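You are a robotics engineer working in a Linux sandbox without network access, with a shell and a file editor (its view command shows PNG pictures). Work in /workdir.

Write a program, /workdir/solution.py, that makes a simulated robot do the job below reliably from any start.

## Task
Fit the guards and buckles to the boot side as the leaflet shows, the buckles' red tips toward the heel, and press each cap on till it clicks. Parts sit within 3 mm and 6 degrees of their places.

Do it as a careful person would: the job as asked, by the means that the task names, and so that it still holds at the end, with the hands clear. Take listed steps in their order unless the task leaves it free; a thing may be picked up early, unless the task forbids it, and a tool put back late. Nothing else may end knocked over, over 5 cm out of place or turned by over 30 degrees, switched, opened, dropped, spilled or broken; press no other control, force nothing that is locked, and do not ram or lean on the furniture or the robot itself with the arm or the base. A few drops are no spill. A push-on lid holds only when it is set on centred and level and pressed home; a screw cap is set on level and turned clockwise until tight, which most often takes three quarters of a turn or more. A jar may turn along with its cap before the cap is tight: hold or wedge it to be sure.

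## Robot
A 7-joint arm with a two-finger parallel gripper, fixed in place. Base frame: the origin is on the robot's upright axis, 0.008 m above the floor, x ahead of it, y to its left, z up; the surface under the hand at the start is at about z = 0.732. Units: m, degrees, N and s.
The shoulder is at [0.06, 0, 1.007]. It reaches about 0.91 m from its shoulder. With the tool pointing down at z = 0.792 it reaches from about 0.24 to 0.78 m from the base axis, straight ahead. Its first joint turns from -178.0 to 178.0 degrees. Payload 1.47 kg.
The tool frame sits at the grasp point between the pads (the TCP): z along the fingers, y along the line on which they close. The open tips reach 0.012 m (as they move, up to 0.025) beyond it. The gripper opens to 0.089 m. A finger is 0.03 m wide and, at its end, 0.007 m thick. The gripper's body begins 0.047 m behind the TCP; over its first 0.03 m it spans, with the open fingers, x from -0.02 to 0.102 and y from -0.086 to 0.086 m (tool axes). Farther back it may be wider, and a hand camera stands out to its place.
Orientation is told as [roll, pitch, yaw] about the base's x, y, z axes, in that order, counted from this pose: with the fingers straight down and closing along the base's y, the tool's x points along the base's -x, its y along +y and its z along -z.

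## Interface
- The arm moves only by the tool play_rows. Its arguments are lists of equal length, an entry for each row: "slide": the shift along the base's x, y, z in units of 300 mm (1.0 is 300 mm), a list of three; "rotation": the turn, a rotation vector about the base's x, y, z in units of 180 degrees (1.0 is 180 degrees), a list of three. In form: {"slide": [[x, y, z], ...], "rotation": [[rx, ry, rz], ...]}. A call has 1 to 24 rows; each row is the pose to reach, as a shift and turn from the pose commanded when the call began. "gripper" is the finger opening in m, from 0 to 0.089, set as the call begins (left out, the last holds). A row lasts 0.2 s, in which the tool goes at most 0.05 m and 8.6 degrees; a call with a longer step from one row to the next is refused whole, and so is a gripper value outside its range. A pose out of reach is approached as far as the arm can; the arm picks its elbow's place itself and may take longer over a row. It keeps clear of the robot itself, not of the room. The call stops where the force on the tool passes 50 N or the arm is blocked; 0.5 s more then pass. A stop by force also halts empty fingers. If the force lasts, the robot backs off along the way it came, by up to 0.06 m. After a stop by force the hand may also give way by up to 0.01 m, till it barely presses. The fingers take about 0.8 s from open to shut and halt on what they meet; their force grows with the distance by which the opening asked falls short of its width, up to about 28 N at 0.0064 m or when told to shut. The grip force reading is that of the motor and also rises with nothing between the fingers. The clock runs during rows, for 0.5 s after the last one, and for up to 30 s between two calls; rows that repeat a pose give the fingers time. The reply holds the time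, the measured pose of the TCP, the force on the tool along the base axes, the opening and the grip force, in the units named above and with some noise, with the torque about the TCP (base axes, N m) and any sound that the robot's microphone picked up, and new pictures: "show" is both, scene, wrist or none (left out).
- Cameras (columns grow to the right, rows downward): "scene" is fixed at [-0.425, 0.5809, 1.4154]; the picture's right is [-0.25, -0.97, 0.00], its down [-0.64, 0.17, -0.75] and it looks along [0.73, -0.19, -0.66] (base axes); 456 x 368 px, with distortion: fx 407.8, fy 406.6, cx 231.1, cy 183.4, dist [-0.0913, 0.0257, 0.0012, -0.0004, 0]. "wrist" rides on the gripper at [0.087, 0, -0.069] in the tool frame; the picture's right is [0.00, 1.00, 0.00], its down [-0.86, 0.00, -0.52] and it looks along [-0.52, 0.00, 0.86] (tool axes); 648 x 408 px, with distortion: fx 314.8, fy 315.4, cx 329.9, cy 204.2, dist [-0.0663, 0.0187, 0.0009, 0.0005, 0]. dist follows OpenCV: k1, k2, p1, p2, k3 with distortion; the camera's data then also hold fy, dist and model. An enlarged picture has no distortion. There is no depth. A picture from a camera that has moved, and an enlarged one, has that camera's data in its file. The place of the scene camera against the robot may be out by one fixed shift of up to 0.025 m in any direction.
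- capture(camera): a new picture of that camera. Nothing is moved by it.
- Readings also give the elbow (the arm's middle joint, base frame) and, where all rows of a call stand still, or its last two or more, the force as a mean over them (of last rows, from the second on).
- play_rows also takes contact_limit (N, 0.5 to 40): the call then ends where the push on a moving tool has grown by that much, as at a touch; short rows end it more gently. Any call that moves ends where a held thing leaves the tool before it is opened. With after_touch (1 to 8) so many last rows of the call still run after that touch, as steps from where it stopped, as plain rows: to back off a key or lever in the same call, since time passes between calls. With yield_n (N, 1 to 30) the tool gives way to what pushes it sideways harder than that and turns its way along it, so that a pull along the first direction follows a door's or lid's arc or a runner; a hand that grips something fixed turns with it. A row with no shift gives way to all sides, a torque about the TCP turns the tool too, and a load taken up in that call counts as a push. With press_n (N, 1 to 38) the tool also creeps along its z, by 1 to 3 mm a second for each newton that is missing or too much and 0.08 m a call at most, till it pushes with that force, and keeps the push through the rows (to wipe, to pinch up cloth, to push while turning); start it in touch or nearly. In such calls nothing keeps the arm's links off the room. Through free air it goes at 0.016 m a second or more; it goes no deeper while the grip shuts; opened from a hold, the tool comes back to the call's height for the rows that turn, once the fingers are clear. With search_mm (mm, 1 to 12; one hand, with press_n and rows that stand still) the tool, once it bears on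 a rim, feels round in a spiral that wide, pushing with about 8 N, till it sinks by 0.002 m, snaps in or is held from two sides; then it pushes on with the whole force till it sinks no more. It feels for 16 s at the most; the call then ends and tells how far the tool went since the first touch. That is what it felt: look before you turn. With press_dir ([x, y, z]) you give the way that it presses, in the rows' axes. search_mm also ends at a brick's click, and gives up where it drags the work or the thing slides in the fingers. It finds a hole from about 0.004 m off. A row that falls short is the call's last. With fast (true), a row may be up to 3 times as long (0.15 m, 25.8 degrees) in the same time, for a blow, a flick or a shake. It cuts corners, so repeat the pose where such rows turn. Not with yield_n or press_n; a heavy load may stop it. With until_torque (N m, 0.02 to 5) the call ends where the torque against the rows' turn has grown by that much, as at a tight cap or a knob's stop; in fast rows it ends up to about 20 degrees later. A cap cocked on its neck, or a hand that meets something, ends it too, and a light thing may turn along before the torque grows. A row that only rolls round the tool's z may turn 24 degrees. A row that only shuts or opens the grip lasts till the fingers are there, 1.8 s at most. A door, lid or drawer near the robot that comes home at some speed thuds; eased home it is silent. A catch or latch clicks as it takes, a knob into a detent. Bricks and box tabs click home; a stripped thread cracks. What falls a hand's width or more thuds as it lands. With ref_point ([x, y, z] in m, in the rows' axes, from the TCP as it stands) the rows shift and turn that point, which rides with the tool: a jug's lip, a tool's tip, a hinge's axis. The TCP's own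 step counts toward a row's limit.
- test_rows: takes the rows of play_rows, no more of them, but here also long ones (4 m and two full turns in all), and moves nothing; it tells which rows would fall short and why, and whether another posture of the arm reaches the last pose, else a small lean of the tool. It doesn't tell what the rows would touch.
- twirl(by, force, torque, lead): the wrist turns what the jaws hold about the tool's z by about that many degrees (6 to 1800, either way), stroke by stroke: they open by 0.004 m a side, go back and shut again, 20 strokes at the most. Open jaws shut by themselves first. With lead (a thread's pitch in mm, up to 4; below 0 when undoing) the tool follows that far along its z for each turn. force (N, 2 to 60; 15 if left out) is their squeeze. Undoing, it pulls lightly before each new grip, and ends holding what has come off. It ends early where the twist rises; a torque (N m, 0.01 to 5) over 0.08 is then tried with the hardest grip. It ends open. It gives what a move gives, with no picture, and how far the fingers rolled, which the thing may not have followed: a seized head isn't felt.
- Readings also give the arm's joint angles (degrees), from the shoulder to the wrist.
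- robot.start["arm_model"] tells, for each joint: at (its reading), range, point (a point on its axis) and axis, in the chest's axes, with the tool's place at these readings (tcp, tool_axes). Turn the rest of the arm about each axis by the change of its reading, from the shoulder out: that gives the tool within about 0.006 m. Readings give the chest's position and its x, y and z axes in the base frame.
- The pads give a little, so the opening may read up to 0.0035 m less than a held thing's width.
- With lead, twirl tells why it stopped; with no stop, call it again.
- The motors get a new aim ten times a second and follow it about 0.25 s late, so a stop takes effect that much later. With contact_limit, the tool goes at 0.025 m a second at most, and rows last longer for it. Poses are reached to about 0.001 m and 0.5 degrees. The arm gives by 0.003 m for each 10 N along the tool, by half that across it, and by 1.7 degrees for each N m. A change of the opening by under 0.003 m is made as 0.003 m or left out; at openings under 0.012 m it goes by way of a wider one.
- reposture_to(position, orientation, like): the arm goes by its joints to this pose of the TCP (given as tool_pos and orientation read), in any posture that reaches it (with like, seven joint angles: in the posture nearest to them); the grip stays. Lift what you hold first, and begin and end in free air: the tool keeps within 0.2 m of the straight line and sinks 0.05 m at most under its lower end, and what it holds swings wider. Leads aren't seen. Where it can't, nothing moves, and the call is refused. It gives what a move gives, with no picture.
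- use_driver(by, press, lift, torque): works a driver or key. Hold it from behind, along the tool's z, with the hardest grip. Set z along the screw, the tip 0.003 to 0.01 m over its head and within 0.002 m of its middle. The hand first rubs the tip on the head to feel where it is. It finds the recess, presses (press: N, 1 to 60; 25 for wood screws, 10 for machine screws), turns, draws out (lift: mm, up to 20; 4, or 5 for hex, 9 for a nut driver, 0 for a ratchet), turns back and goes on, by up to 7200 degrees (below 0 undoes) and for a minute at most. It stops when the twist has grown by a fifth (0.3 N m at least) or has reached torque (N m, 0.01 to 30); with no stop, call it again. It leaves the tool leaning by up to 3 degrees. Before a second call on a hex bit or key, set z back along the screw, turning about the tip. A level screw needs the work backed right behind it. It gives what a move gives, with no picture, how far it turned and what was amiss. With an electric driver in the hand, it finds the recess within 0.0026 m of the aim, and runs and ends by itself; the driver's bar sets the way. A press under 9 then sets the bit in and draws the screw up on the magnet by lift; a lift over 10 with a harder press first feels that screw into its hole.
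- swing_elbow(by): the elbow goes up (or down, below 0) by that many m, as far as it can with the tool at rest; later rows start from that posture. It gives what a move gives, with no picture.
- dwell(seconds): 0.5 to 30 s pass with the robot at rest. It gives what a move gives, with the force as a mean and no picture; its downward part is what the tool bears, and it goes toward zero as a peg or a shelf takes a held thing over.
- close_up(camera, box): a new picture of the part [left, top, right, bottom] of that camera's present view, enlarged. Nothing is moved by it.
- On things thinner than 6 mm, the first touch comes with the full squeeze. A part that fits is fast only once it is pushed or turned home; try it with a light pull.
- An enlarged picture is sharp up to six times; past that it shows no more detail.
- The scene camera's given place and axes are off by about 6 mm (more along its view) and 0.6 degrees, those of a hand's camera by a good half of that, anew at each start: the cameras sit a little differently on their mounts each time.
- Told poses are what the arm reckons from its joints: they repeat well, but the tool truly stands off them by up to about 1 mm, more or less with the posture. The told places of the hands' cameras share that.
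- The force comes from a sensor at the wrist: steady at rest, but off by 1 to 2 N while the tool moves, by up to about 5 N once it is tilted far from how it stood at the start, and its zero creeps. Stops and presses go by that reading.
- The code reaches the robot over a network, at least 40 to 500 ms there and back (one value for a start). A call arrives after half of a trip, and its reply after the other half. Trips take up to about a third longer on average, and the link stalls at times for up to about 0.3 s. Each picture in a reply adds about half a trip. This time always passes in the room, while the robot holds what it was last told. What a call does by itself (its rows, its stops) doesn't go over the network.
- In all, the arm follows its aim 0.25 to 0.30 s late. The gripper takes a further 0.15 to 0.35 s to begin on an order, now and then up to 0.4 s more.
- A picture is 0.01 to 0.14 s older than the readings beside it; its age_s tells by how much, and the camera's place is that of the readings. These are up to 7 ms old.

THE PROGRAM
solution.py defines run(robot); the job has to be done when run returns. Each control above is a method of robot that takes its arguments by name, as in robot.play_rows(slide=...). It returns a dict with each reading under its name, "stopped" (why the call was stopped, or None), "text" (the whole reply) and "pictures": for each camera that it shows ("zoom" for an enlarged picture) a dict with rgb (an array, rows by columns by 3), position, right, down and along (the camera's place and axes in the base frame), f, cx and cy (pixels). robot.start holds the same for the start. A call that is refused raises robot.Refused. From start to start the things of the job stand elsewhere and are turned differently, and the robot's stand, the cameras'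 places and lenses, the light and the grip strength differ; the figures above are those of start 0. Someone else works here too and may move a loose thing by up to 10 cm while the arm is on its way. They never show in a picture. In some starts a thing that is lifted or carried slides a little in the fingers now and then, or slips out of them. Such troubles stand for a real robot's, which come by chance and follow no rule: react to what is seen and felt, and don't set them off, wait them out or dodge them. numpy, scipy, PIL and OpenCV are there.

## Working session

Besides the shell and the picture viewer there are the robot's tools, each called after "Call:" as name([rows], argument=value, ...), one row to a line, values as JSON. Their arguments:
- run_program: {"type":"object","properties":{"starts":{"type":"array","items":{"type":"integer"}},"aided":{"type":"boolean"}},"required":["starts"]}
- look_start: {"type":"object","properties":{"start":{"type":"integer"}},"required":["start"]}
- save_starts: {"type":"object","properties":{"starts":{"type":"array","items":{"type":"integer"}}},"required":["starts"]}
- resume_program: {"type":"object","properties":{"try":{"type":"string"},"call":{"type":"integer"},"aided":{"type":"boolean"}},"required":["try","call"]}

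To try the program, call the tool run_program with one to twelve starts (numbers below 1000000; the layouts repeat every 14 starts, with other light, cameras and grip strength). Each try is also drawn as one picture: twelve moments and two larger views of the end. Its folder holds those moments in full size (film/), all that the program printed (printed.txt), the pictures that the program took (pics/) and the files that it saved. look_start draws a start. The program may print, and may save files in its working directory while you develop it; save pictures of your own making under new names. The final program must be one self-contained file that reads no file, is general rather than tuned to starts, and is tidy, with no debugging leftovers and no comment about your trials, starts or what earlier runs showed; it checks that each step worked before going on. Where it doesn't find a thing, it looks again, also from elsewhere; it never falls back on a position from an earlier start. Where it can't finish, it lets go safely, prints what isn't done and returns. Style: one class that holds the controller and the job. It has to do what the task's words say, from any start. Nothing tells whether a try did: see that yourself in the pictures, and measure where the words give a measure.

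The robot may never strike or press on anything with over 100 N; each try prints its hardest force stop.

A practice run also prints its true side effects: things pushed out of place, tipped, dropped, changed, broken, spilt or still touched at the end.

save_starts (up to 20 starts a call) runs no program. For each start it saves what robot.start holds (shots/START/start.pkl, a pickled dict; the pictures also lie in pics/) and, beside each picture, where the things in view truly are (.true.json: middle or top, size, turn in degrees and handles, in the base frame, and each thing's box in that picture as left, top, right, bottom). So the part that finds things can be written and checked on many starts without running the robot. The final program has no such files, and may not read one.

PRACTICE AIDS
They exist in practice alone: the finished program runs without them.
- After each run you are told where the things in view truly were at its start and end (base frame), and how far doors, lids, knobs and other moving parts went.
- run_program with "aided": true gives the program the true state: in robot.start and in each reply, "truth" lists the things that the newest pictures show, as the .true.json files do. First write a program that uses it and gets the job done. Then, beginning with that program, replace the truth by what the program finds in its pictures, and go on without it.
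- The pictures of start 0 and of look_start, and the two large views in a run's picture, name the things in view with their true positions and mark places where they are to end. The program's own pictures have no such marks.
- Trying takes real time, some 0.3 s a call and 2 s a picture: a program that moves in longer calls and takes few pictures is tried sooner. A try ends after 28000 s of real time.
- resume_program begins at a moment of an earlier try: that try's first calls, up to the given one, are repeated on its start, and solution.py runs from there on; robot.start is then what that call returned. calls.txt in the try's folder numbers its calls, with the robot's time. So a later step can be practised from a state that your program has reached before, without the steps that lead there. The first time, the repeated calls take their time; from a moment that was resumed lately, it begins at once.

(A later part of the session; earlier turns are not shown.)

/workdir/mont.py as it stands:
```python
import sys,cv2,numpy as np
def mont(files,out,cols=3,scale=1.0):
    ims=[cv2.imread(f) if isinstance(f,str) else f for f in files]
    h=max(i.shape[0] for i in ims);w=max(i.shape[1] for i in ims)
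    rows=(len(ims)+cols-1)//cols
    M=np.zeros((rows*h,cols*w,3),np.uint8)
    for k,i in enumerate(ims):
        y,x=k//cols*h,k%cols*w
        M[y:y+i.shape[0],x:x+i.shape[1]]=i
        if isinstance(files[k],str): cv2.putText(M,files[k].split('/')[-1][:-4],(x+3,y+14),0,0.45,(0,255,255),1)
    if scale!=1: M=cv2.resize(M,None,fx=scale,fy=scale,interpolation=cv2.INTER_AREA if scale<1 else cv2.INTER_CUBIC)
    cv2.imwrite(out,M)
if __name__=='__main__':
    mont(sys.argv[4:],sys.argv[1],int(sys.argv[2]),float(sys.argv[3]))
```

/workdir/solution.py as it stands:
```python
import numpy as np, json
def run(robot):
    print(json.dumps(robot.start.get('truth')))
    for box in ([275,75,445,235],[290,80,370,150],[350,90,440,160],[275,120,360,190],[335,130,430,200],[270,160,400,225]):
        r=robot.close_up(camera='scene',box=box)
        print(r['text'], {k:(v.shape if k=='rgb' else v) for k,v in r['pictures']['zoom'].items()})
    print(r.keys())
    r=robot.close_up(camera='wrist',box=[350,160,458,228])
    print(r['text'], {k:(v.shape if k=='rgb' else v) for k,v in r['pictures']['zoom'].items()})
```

View /workdir/tmp/m.png

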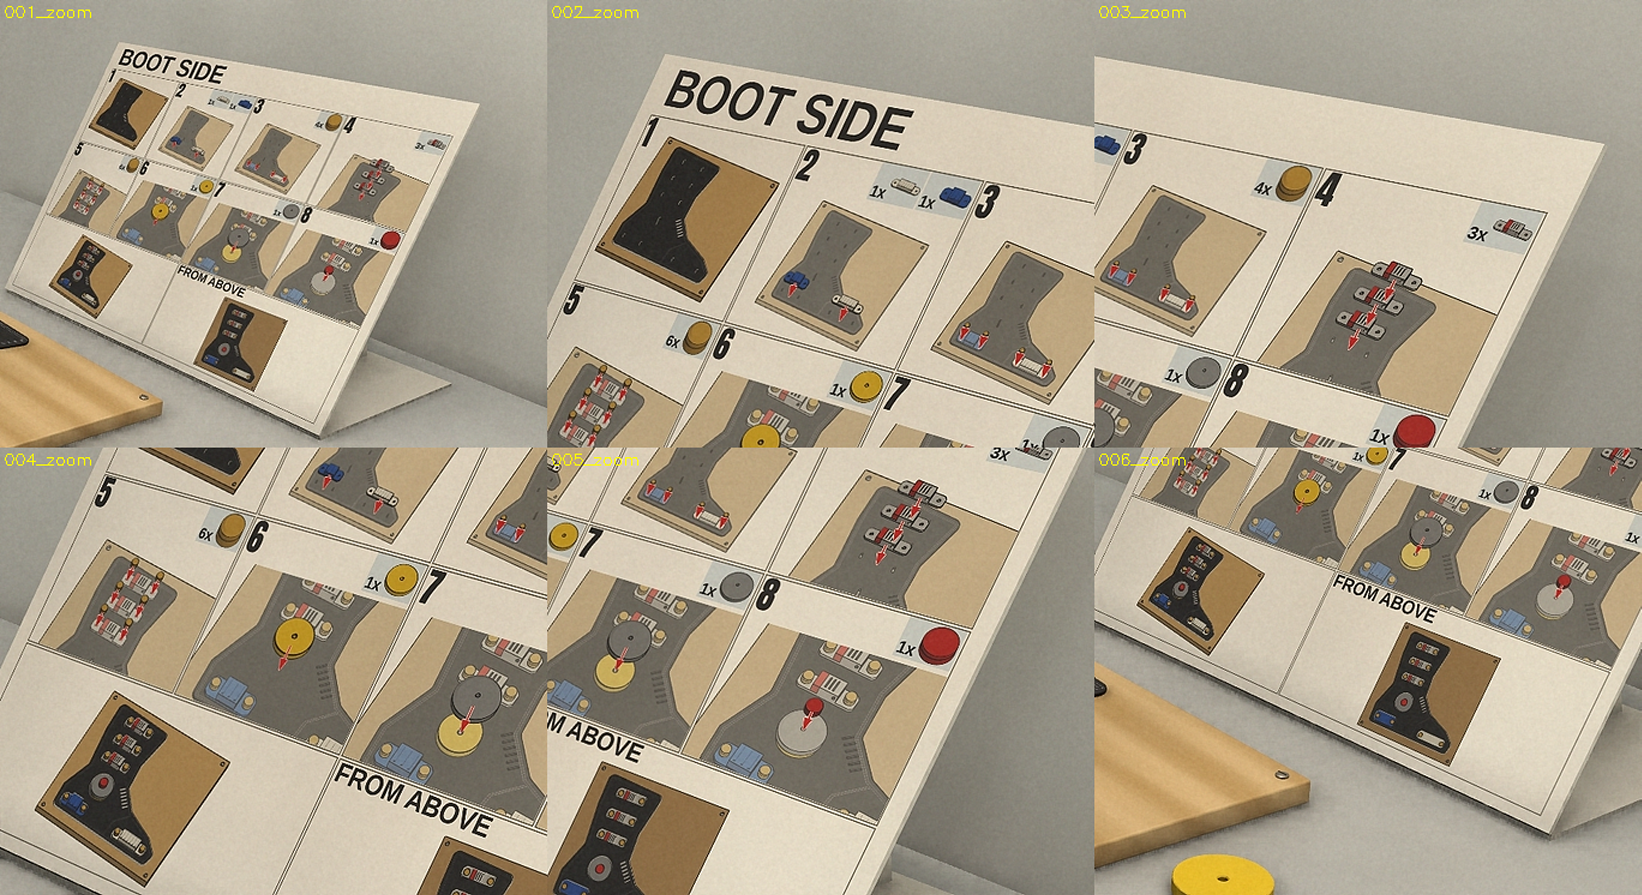

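View /workdir/runs/003_start10/film.png

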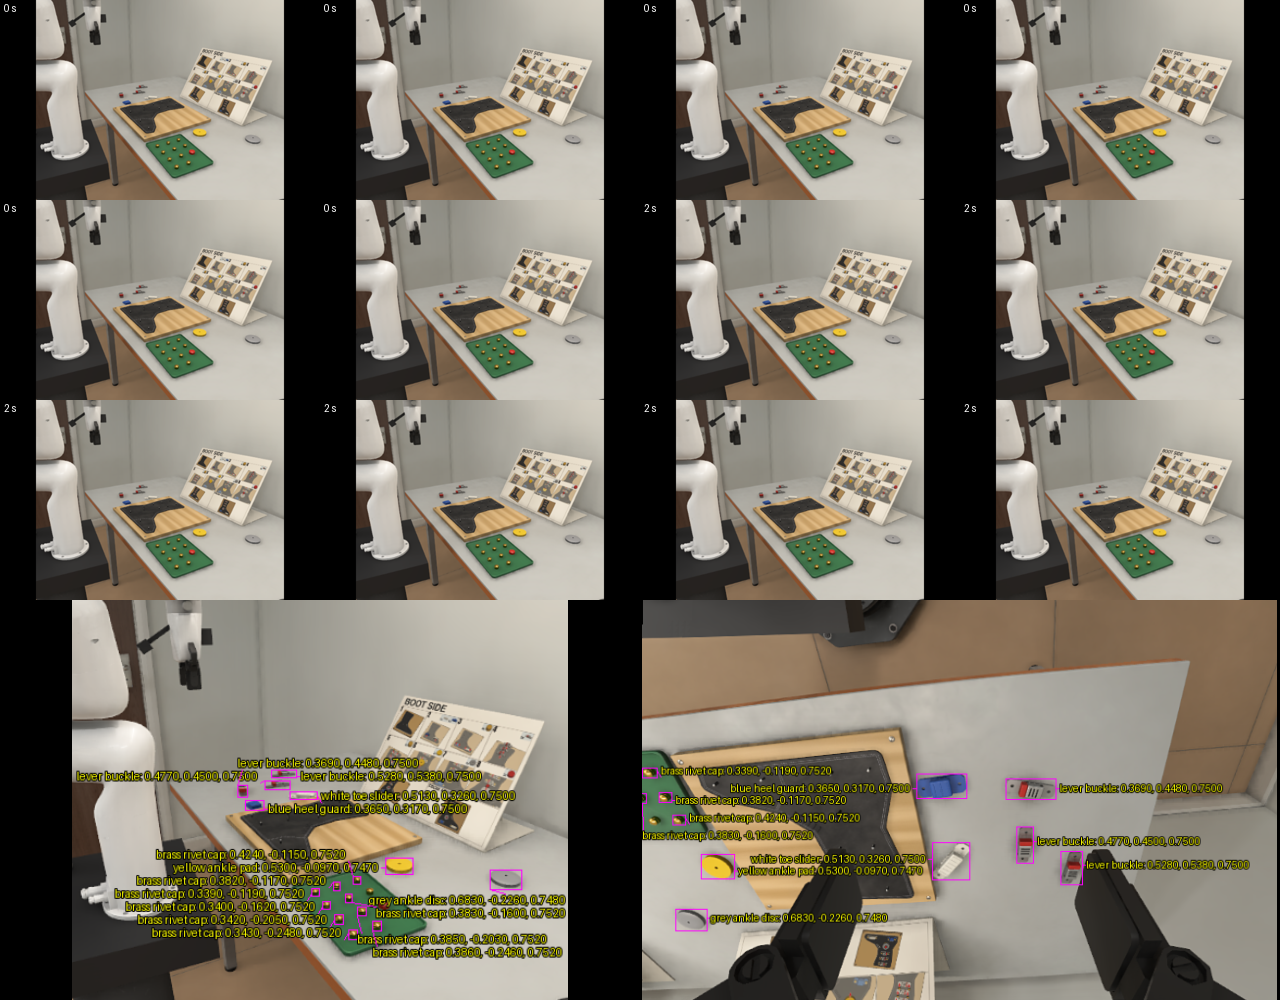

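```bash
cd /workdir; cat > geo.py <<'E'
import numpy as np, cv2, json, pickle
def camR(p): return np.array([p['right'],p['down'],p['along']],float).T
def project(p,X):
    X=np.asarray(X,float); q=(X-np.array(p['position']))@camR(p)
    z=np.maximum(q[...,2],1e-3); x=q[...,0]/z; y=q[...,1]/z
    ok=(q[...,2]>1e-3)&(x*x+y*y<2.2)
    if 'dist' in p:
        k1,k2,p1,p2,k3=p['dist']; r2=x*x+y*y; g=1+k1*r2+k2*r2*r2+k3*r2**3
        x,y=x*g+2*p1*x*y+p2*(r2+2*x*x), y*g+p1*(r2+2*y*y)+2*p2*x*y
    u=p['f']*x+p['cx']; v=p.get('fy',p['f'])*y+p['cy']
    return np.stack([np.where(ok,u,-1e4),np.where(ok,v,-1e4)],-1)
def rays(p,uv):
    uv=np.asarray(uv,float).reshape(-1,1,2)
    K=np.array([[p['f'],0,p['cx']],[0,p.get('fy',p['f']),p['cy']],[0,0,1]])
    n=cv2.undistortPoints(uv,K,np.array(p.get('dist',np.zeros(5)),float)).reshape(-1,2)
    return np.c_[n,np.ones(len(n))]@camR(p).T
def onplane(p,uv,z):
    d=rays(p,uv); o=np.array(p['position']); return o+d*((z-o[2])/d[:,2])[:,None]
def ortho(p,c,half,res,z,yaw=0):
    n=int(2*half/res); a=(np.arange(n)-(n-1)/2)*res
    U,V=np.meshgrid(a,-a); cs,sn=np.cos(np.radians(yaw)),np.sin(np.radians(yaw))
    X=np.stack([c[0]+cs*U-sn*V,c[1]+sn*U+cs*V,np.full_like(U,z)],-1)
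    m=project(p,X).astype(np.float32)
    return cv2.remap(p['rgb'],m[...,0],m[...,1],cv2.INTER_LINEAR)
def load(f):
    p=json.load(open(f[:-4]+'.json')); p['rgb']=cv2.imread(f)[:,:,::-1].copy(); return p
def truth(i):
    s={}
    for c in ('scene','wrist'):
        for t in json.load(open(f'/workdir/shots/{i}/pics/000_{c}.true.json'))['things']:
            s[(t['name'],tuple(t['centre']))]=t
    return list(s.values())
E
python3 - <<'E'
from geo import *
from mont import mont
ims=[]
for i in range(14):
    d=pickle.load(open(f'shots/{i}/start.pkl','rb')); T=truth(i); z=T[0]['foot_top_z'][0]
    print(i,z,d['joint angles'],[ (t['size'],t['foot_top_z']) for t in T if 'red' in t['name']])
    print('   ',[(t['name'].split()[0],round(np.hypot(t['centre'][0]-.06,t['centre'][1]),2),round(np.degrees(np.arctan2(t['centre'][1],t['centre'][0]-.06)))) for t in T if 'cap' not in t['name']])
    a=ortho(d['pictures']['scene'],(0.3,0.2),0.7,0.003,z+0.01); b=ortho(d['pictures']['wrist'],(0.3,0.2),0.7,0.003,z+0.01)
    a=a[:,:,::-1].copy(); cv2.circle(a,(int((0.06+0.4)/0.003),int(0.9/0.003)),5,(0,0,255),-1)
    ims.append(a)
mont(ims,'tmp/m.png',4)
E
```

```text
0 0.732 [27.9, -4.8, -0.4, 119.3, 0.0, 65.4, -152.4] []
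    [('blue', np.float64(0.52), 92), ('white', np.float64(0.72), 75), ('lever', np.float64(0.57), 84), ('lever', np.float64(0.7), 91), ('lever', np.float64(0.66), 79), ('yellow', np.float64(0.72), 33), ('grey', np.float64(0.61), 37)]
1 0.742 [29.7, 1.2, 4.6, 108.2, -0.1, 70.6, -145.7] []
    [('blue', np.float64(0.48), 83), ('white', np.float64(0.74), 76), ('lever', np.float64(0.67), 69), ('lever', np.float64(0.61), 54), ('lever', np.float64(0.59), 74), ('yellow', np.float64(0.64), 15), ('grey', np.float64(0.77), 12)]
2 0.748 [50.8, -11.4, -18.7, 118.1, -3.8, 72.7, -146.4] []
    [('blue', np.float64(0.5), 83), ('white', np.float64(0.67), 101), ('lever', np.float64(0.56), 79), ('lever', np.float64(0.61), 91), ('lever', np.float64(0.68), 85), ('yellow', np.float64(0.68), 33), ('grey', np.float64(0.61), 10)]
3 0.745 [84.1, -40.8, -49.4, 114.0, -29.9, 94.5, -139.9] []
    [('blue', np.float64(0.54), 40), ('white', np.float64(0.73), 46), ('lever', np.float64(0.36), 37), ('lever', np.float64(0.49), 58), ('lever', np.float64(0.62), 52), ('yellow', np.float64(0.69), -16), ('grey', np.float64(0.83), -18)]
4 0.732 [74.8, -27.1, -0.6, 136.3, -0.3, 70.8, -105.6] [([0.02, 0.02, 0.01], [0.736, 0.747])]
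    [('blue', np.float64(0.56), 89), ('white', np.float64(0.78), 64), ('lever', np.float64(0.51), 78), ('lever', np.float64(0.64), 86), ('lever', np.float64(0.44), 86), ('yellow', np.float64(0.59), 19), ('grey', np.float64(0.72), 11)]
5 0.739 [-98.3, -47.5, 62.6, 119.9, 40.8, 87.5, 132.1] []
    [('blue', np.float64(0.56), 28), ('white', np.float64(0.71), 33), ('lever', np.float64(0.57), 18), ('lever', np.float64(0.48), 23), ('lever', np.float64(0.37), 36), ('yellow', np.float64(0.65), -28), ('grey', np.float64(0.57), -40)]
6 0.735 [64.6, -15.9, -31.8, 121.5, -8.7, 72.4, -143.5] []
    [('blue', np.float64(0.53), 86), ('white', np.float64(0.74), 75), ('lever', np.float64(0.46), 70), ('lever', np.float64(0.61), 90), ('lever', np.float64(0.61), 69), ('yellow', np.float64(0.7), -1), ('grey', np.float64(0.57), 20)]
7 0.744 [71.4, -5.8, 2.5, 116.7, 0.2, 69.1, -106.3] [([0.02, 0.02, 0.01], [0.748, 0.759])]
    [('blue', np.float64(0.56), 83), ('white', np.float64(0.46), 75), ('lever', np.float64(0.65), 69), ('lever', np.float64(0.7), 78), ('lever', np.float64(0.56), 63), ('yellow', np.float64(0.69), 24), ('grey', np.float64(0.85), 16)]
8 0.744 [88.0, -39.7, -58.7, 121.9, -33.4, 82.9, -139.0] []
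    [('blue', np.float64(0.75), 91), ('white', np.float64(0.51), 90), ('lever', np.float64(0.6), 81), ('lever', np.float64(0.77), 78), ('lever', np.float64(0.58), 96), ('yellow', np.float64(0.61), 30), ('grey', np.float64(0.66), 21)]
9 0.732 [81.1, -15.6, 0.1, 120.6, 0.0, 75.0, -98.8] []
    [('blue', np.float64(0.53), 84), ('white', np.float64(0.64), 73), ('lever', np.float64(0.75), 61), ('lever', np.float64(0.52), 70), ('lever', np.float64(0.44), 75), ('yellow', np.float64(0.58), 15), ('grey', np.float64(0.65), 3)]
10 0.743 [62.2, -16.2, 1.0, 117.2, 0.3, 79.0, -116.9] []
    [('blue', np.float64(0.44), 46), ('white', np.float64(0.56), 36), ('lever', np.float64(0.61), 47), ('lever', np.float64(0.54), 55), ('lever', np.float64(0.71), 49), ('yellow', np.float64(0.48), -12), ('grey', np.float64(0.66), -20)]
11 0.746 [66.8, -15.8, -31.6, 113.7, -8.3, 80.0, -142.4] [([0.02, 0.02, 0.01], [0.75, 0.761])]
    [('blue', np.float64(0.46), 49), ('white', np.float64(0.48), 22), ('lever', np.float64(0.51), 36), ('lever', np.float64(0.58), 45), ('lever', np.float64(0.61), 33), ('yellow', np.float64(0.69), -42), ('grey', np.float64(0.57), -60)]
12 0.749 [79.5, -1.6, 0.1, 106.5, 0.0, 75.1, -100.5] []
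    [('blue', np.float64(0.51), 81), ('white', np.float64(0.7), 82), ('lever', np.float64(0.48), 95), ('lever', np.float64(0.62), 71), ('lever', np.float64(0.59), 90), ('yellow', np.float64(0.7), 19), ('grey', np.float64(0.73), 28)]
13 0.73 [31.0, 1.9, 4.8, 110.7, -0.2, 67.4, -144.1] []
    [('blue', np.float64(0.67), 60), ('white', np.float64(0.68), 35), ('lever', np.float64(0.48), 60), ('lever', np.float64(0.62), 46), ('lever', np.float64(0.76), 47), ('yellow', np.float64(0.56), -15), ('grey', np.float64(0.74), -14)]
```

View /workdir/tmp/m.png

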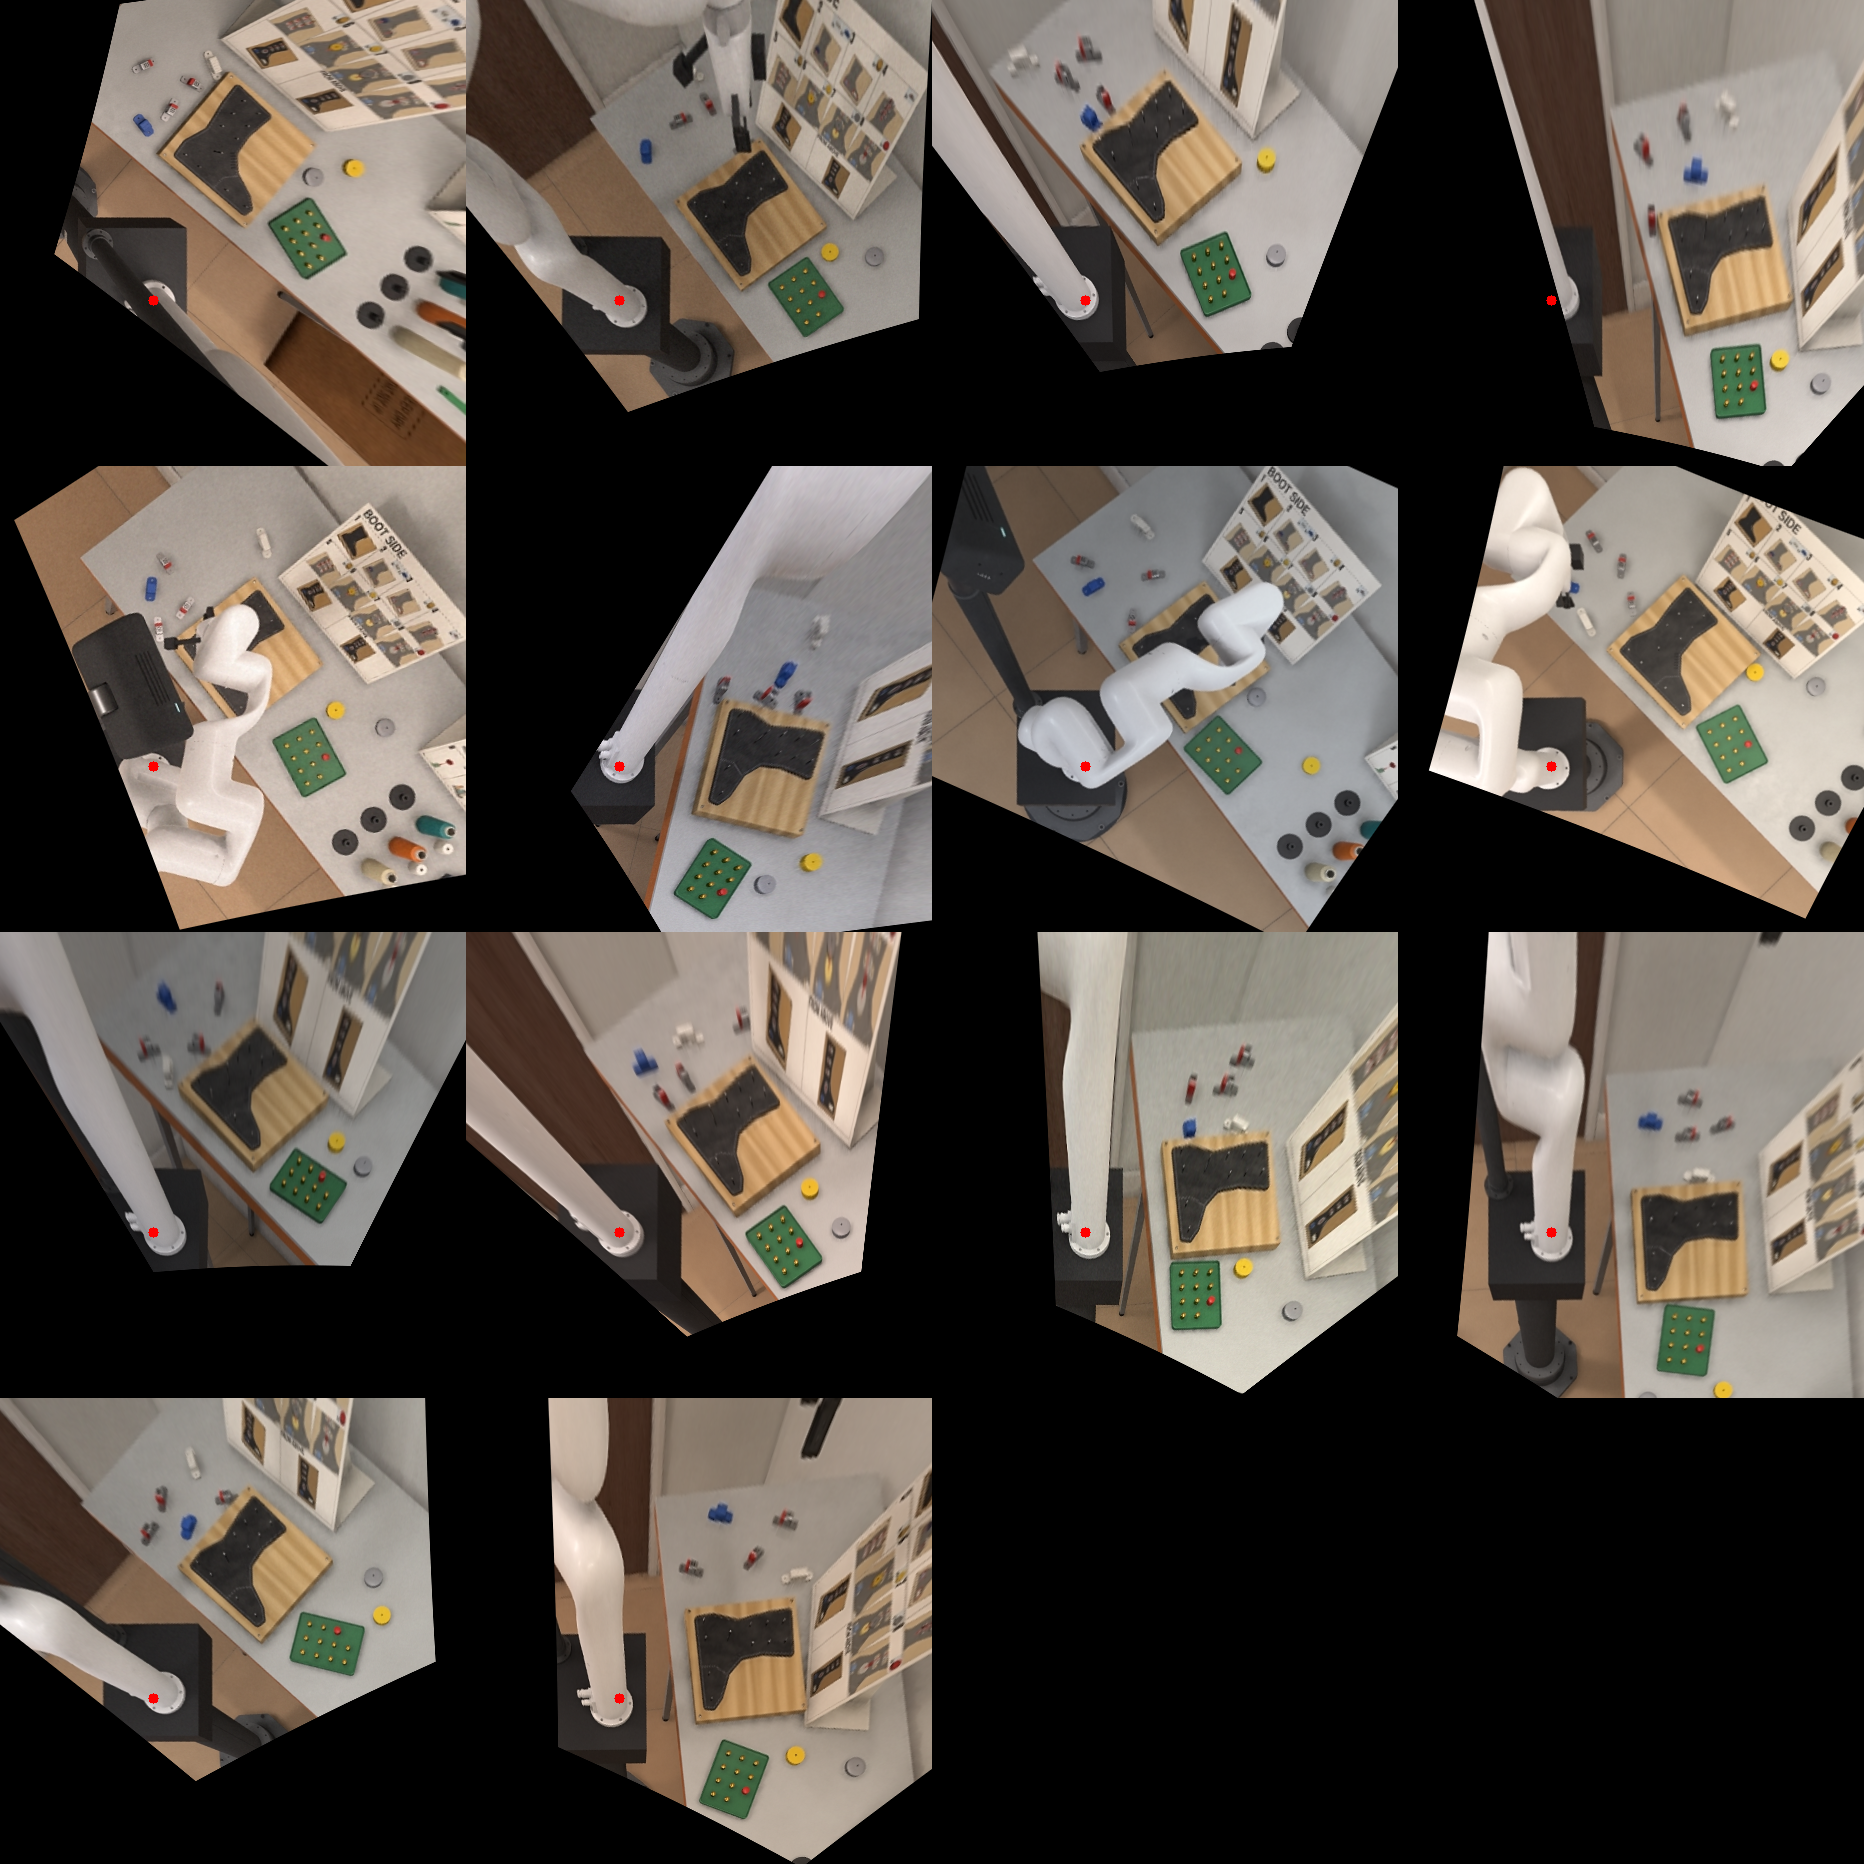

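```bash
cd /workdir; cat > devbase.py <<'E'
import numpy as np, json, cv2
from scipy.spatial.transform import Rotation as Rot
def camR(p): return np.array([p['right'],p['down'],p['along']],float).T
def project(p,X):
    X=np.asarray(X,float); q=(X-np.array(p['position']))@camR(p)
    x=q[...,0]/q[...,2]; y=q[...,1]/q[...,2]
    if 'dist' in p:
        k1,k2,p1,p2,k3=p['dist']; r2=x*x+y*y; g=1+k1*r2+k2*r2*r2+k3*r2**3
        x,y=x*g+2*p1*x*y+p2*(r2+2*x*x), y*g+p1*(r2+2*y*y)+2*p2*x*y
    return np.stack([p['f']*x+p['cx'],p.get('fy',p['f'])*y+p['cy']],-1)
class Dev:
    def __init__(s,robot):
        s.r=robot; s.last=robot.start; s.sync(); s.n=0
    def sync(s):
        s.p=np.array(s.last['tool_pos']); s.R=Rot.from_euler('xyz',s.last['orientation'],degrees=True)
    def log(s,tag=''):
        print(tag,'|',s.last['text'].replace('\n','; ').split('; elbow')[0], s.last['text'].split('chest axes')[-1].split('\n',1)[1:], 'STOP' if s.last['stopped'] else '',s.last['stopped'] or '')
    def go(s,p,yaw=None,R=None,step=0.04,hold=0,quiet=False,**k):
        if R is None: R=s.R if yaw is None else Rot.from_euler('z',yaw,degrees=True)
        d=np.array(p)-s.p; w=(R*s.R.inv()).as_rotvec(degrees=True)
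        n=int(max(1,np.ceil(np.linalg.norm(d)/step),np.ceil(np.linalg.norm(w)/8.3)))
        f=np.r_[np.arange(1,n+1)/n,np.ones(hold)]
        s.last=s.r.play_rows(slide=(f[:,None]*d/0.3).tolist(),rotation=(f[:,None]*w/180).tolist(),**k)
        s.p=np.array(p,float); s.R=R
        if not quiet: s.log(f'go {np.round(p,4)}')
        if s.last['stopped']: s.sync()
        if 'wrist' in s.last.get('pictures',{}): s.pic=s.last['pictures']['wrist']
        return s.last
    def zoom(s,X,k=6):
        u,v=project(s.pic,X); w,h=324/k,204/k
        u=np.clip(u,w,648-w); v=np.clip(v,h,408-h)
        return s.r.close_up(camera='wrist',box=[int(u-w),int(v-h),int(u+w),int(v+h)])['pictures']['zoom']
    def szoom(s,X,k=6):
        u,v=project(s.r.start['pictures']['scene'],X); w,h=228/k,184/k
        return s.r.close_up(camera='scene',box=[int(u-w),int(v-h),int(u+w),int(v+h)])['pictures']['zoom']
E
cat devbase.py - > solution.py <<'E'
def run(robot):
    d=Dev(robot)
    d.go([0.42,0.12,0.98],yaw=-20,show='wrist',hold=2)
    d.go([0.45,0.17,0.83],yaw=-90,show='wrist',hold=2)
    d.zoom([0.45,0.185,0.775],3)
    d.go([0.365,0.317,0.80],yaw=-81,show='wrist',hold=2)
    d.zoom([0.365,0.317,0.75],2)
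    d.go([0.369,0.448,0.80],yaw=-100,show='wrist',hold=2)
    d.zoom([0.369,0.448,0.75],2)
    d.go([0.477,0.45,0.79],yaw=-90,show='wrist',hold=2)
    d.zoom([0.477,0.45,0.75],3)
    d.go([0.513,0.326,0.80],yaw=-125,show='wrist',hold=2)
    d.zoom([0.513,0.326,0.75],2.5)
    d.go([0.513,0.326,0.85],yaw=-90)
    d.go([0.53,-0.097,0.85],yaw=-90)
    d.go([0.53,-0.097,0.80],yaw=-90,show='wrist',hold=2)
    d.zoom([0.53,-0.097,0.75],3)
    d.go([0.424,-0.16,0.79],yaw=-90,show='wrist',hold=2)
    d.zoom([0.424,-0.115,0.752],6)
    d.zoom([0.427,-0.2,0.752],6)
    d.szoom([0.424,-0.16,0.79],4)
    d.go([0.424,-0.16,0.79],yaw=-115,show='wrist',hold=4,gripper=0.02)
    d.szoom([0.424,-0.16,0.79],4)
    d.go([0.424,-0.16,0.79],yaw=-115,show='wrist',hold=4,gripper=0.0)
    d.szoom([0.424,-0.16,0.79],4)
    d.go([0.683,-0.226,0.80],yaw=-90,show='wrist',hold=2,gripper=0.089)
    d.zoom([0.683,-0.226,0.75],3)
    print(d.last.keys())
E
```

```text
(no output)
```

Call:
run_program(starts=[10])

```text
start 10: the program ran to its end; ended at 33 s after 25 calls; force stops 0; side effects: none; picture: runs/004_start10/film.png
truly, at the start (base frame, m): blue heel guard middle [0.365, 0.317, 0.75], turned -81.0 degrees; white toe slider middle [0.513, 0.326, 0.75], turned -35.0 degrees; lever buckle middle [0.477, 0.45, 0.75], turned 0.0 degrees; lever buckle middle [0.369, 0.448, 0.75], turned 80.0 degrees; lever buckle middle [0.528, 0.538, 0.75], turned -4.0 degrees; yellow ankle pad middle [0.53, -0.097, 0.747], turned 131.0 degrees; grey ankle disc middle [0.683, -0.226, 0.748], turned 52.0 degrees; brass rivet cap middle [0.339, -0.119, 0.752], turned -88.0 degrees; brass rivet cap middle [0.34, -0.162, 0.752], turned -88.0 degrees; brass rivet cap middle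 [0.342, -0.205, 0.752], turned -88.0 degrees; brass rivet cap middle [0.343, -0.248, 0.752], turned -88.0 degrees; brass rivet cap middle [0.382, -0.117, 0.752], turned -88.0 degrees; brass rivet cap middle [0.383, -0.16, 0.752], turned -88.0 degrees; brass rivet cap middle [0.385, -0.203, 0.752], turned -88.0 degrees; brass rivet cap middle [0.386, -0.246, 0.752], turned -88.0 degrees; brass rivet cap middle [0.424, -0.115, 0.752], turned -88.0 degrees
truly, at the end (base frame, m): blue heel guard middle [0.365, 0.317, 0.75], turned -81.0 degrees; white toe slider middle [0.513, 0.326, 0.75], turned -35.0 degrees; lever buckle middle [0.477, 0.45, 0.75], turned 0.0 degrees; lever buckle middle [0.369, 0.448, 0.75], turned 80.0 degrees; lever buckle middle [0.528, 0.538, 0.75], turned -4.0 degrees; yellow ankle pad middle [0.53, -0.097, 0.747], turned 131.0 degrees; grey ankle disc middle [0.683, -0.226, 0.748], turned 52.0 degrees; brass rivet cap middle [0.339, -0.119, 0.752], turned -88.0 degrees; brass rivet cap middle [0.34, -0.162, 0.752], turned -88.0 degrees; brass rivet cap middle [0.342, -0.205, 0.752], turned -88.0 degrees; brass rivet cap middle [0.343, -0.248, 0.752], turned -88.0 degrees; brass rivet cap middle [0.382, -0.117, 0.752], turned -88.0 degrees; brass rivet cap middle [0.383, -0.16, 0.752], turned -88.0 degrees; brass rivet cap middle [0.385, -0.203, 0.752], turned -88.0 degrees; brass rivet cap middle [0.386, -0.246, 0.752], turned -88.0 degrees; brass rivet cap middle [0.424, -0.115, 0.752], turned -88.0 degrees
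  ] | time_s: 15.1; tool_pos: [0.513, 0.3262, 0.8]; orientation: [0.0, 0.2, -125.1]; force: [-0.1, 0.0, -0.1]; mean force: [-0.07, -0.29, 0.0]; moment: [0.01, -0.02, 0.0]; width: 0.0887; finger_force: 0.1; joint angles: [48.8, 29.7, -14.4, 106.9, 10.2, 44.5, -26.0] []  
go [0.513 0.326 0.85 ] | time_s: 17.1; tool_pos: [0.5132, 0.3258, 0.85]; orientation: [0.2, 0.1, -89.9]; force: [-0.1, 0.0, 0.0]; moment: [0.0, -0.02, -0.01]; width: 0.0887; finger_force: 0.1; joint angles: [43.2, 24.2, -8.3, 105.3, 4.3, 50.6, -57.2] []  
go [ 0.53  -0.097  0.85 ] | time_s: 20.1; tool_pos: [0.5301, -0.0973, 0.85]; orientation: [0.1, 0.1, -90.0]; force: [-0.3, -0.1, 0.0]; moment: [0.02, -0.07, 0.0]; width: 0.0887; finger_force: 0.0; joint angles: [12.5, 12.0, -24.9, 124.1, 7.4, 45.1, -107.1] []  
go [ 0.53  -0.097  0.8  ] | time_s: 21.6; tool_pos: [0.53, -0.0971, 0.7998]; orientation: [0.2, 0.0, -90.0]; force: [0.0, 0.0, 0.0]; mean force: [0.26, 0.07, -0.16]; moment: [0.01, -0.02, -0.01]; width: 0.0887; finger_force: 0.0; joint angles: [13.6, 18.6, -25.5, 125.9, 13.0, 37.8, -111.0] []  
go [ 0.424 -0.16   0.79 ] | time_s: 23.9; tool_pos: [0.4238, -0.1596, 0.7899]; orientation: [0.1, 0.0, -90.0]; force: [0.1, 0.0, -0.1]; mean force: [-0.23, -0.14, -0.13]; moment: [0.0, 0.01, 0.0]; width: 0.0887; finger_force: 0.0; joint angles: [7.9, 6.7, -30.9, 143.9, 6.9, 30.4, -118.8] []  
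go [ 0.424 -0.16   0.79 ] | time_s: 27.0; tool_pos: [0.424, -0.1596, 0.7899]; orientation: [0.0, 0.0, -115.1]; force: [0.0, 0.0, -0.2]; mean force: [0.07, 0.03, -0.16]; moment: [0.01, 0.0, 0.0]; width: 0.0201; finger_force: 0.0; joint angles: [9.8, 6.9, -32.7, 143.8, 7.3, 30.5, -94.0] []  
go [ 0.424 -0.16   0.79 ] | time_s: 29.5; tool_pos: [0.424, -0.1596, 0.7899]; orientation: [0.0, 0.0, -115.1]; force: [0.0, 0.1, -0.3]; mean force: [0.08, 0.01, -0.19]; moment: [0.0, -0.01, 0.0]; width: 0.0; finger_force: 22.3; joint angles: [9.8, 6.9, -32.7, 143.8, 7.3, 30.5, -94.0] []  
go [ 0.683 -0.226  0.8  ] | time_s: 32.3; tool_pos: [0.6822, -0.2256, 0.8002]; orientation: [0.2, 0.1, -90.1]; force: [-0.2, 0.1, -0.1]; mean force: [0.46, -0.07, -0.07]; moment: [-0.03, -0.03, 0.01]; width: 0.0887; finger_force: 0.0; joint angles: [-7.4, 50.0, -19.0, 73.2, 17.1, 59.3, -118.7] []  
dict_keys(['stopped', 'text', 'time_s', 'tool_pos', 'orientation', 'force', 'mean force', 'moment', 'width', 'finger_force', 'joint angles', 'elbow', "joints allow a turn about the tool's z of", 'chest position', 'chest axes', 'pictures'])
```

```bash
cd /workdir; P=runs/004_start10/pics; python3 mont.py tmp/m.png 3 1 $(ls $P/*.png | sed -n 3,14p);  python3 mont.py tmp/m2.png 3 1 $(ls $P/*.png | sed -n 15,27p); grep -o "joints allow.*" runs/004_start10/printed.txt | head -2
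```

```text
joints allow a turn about the tool's z of", 'chest position', 'chest axes', 'pictures'])
```

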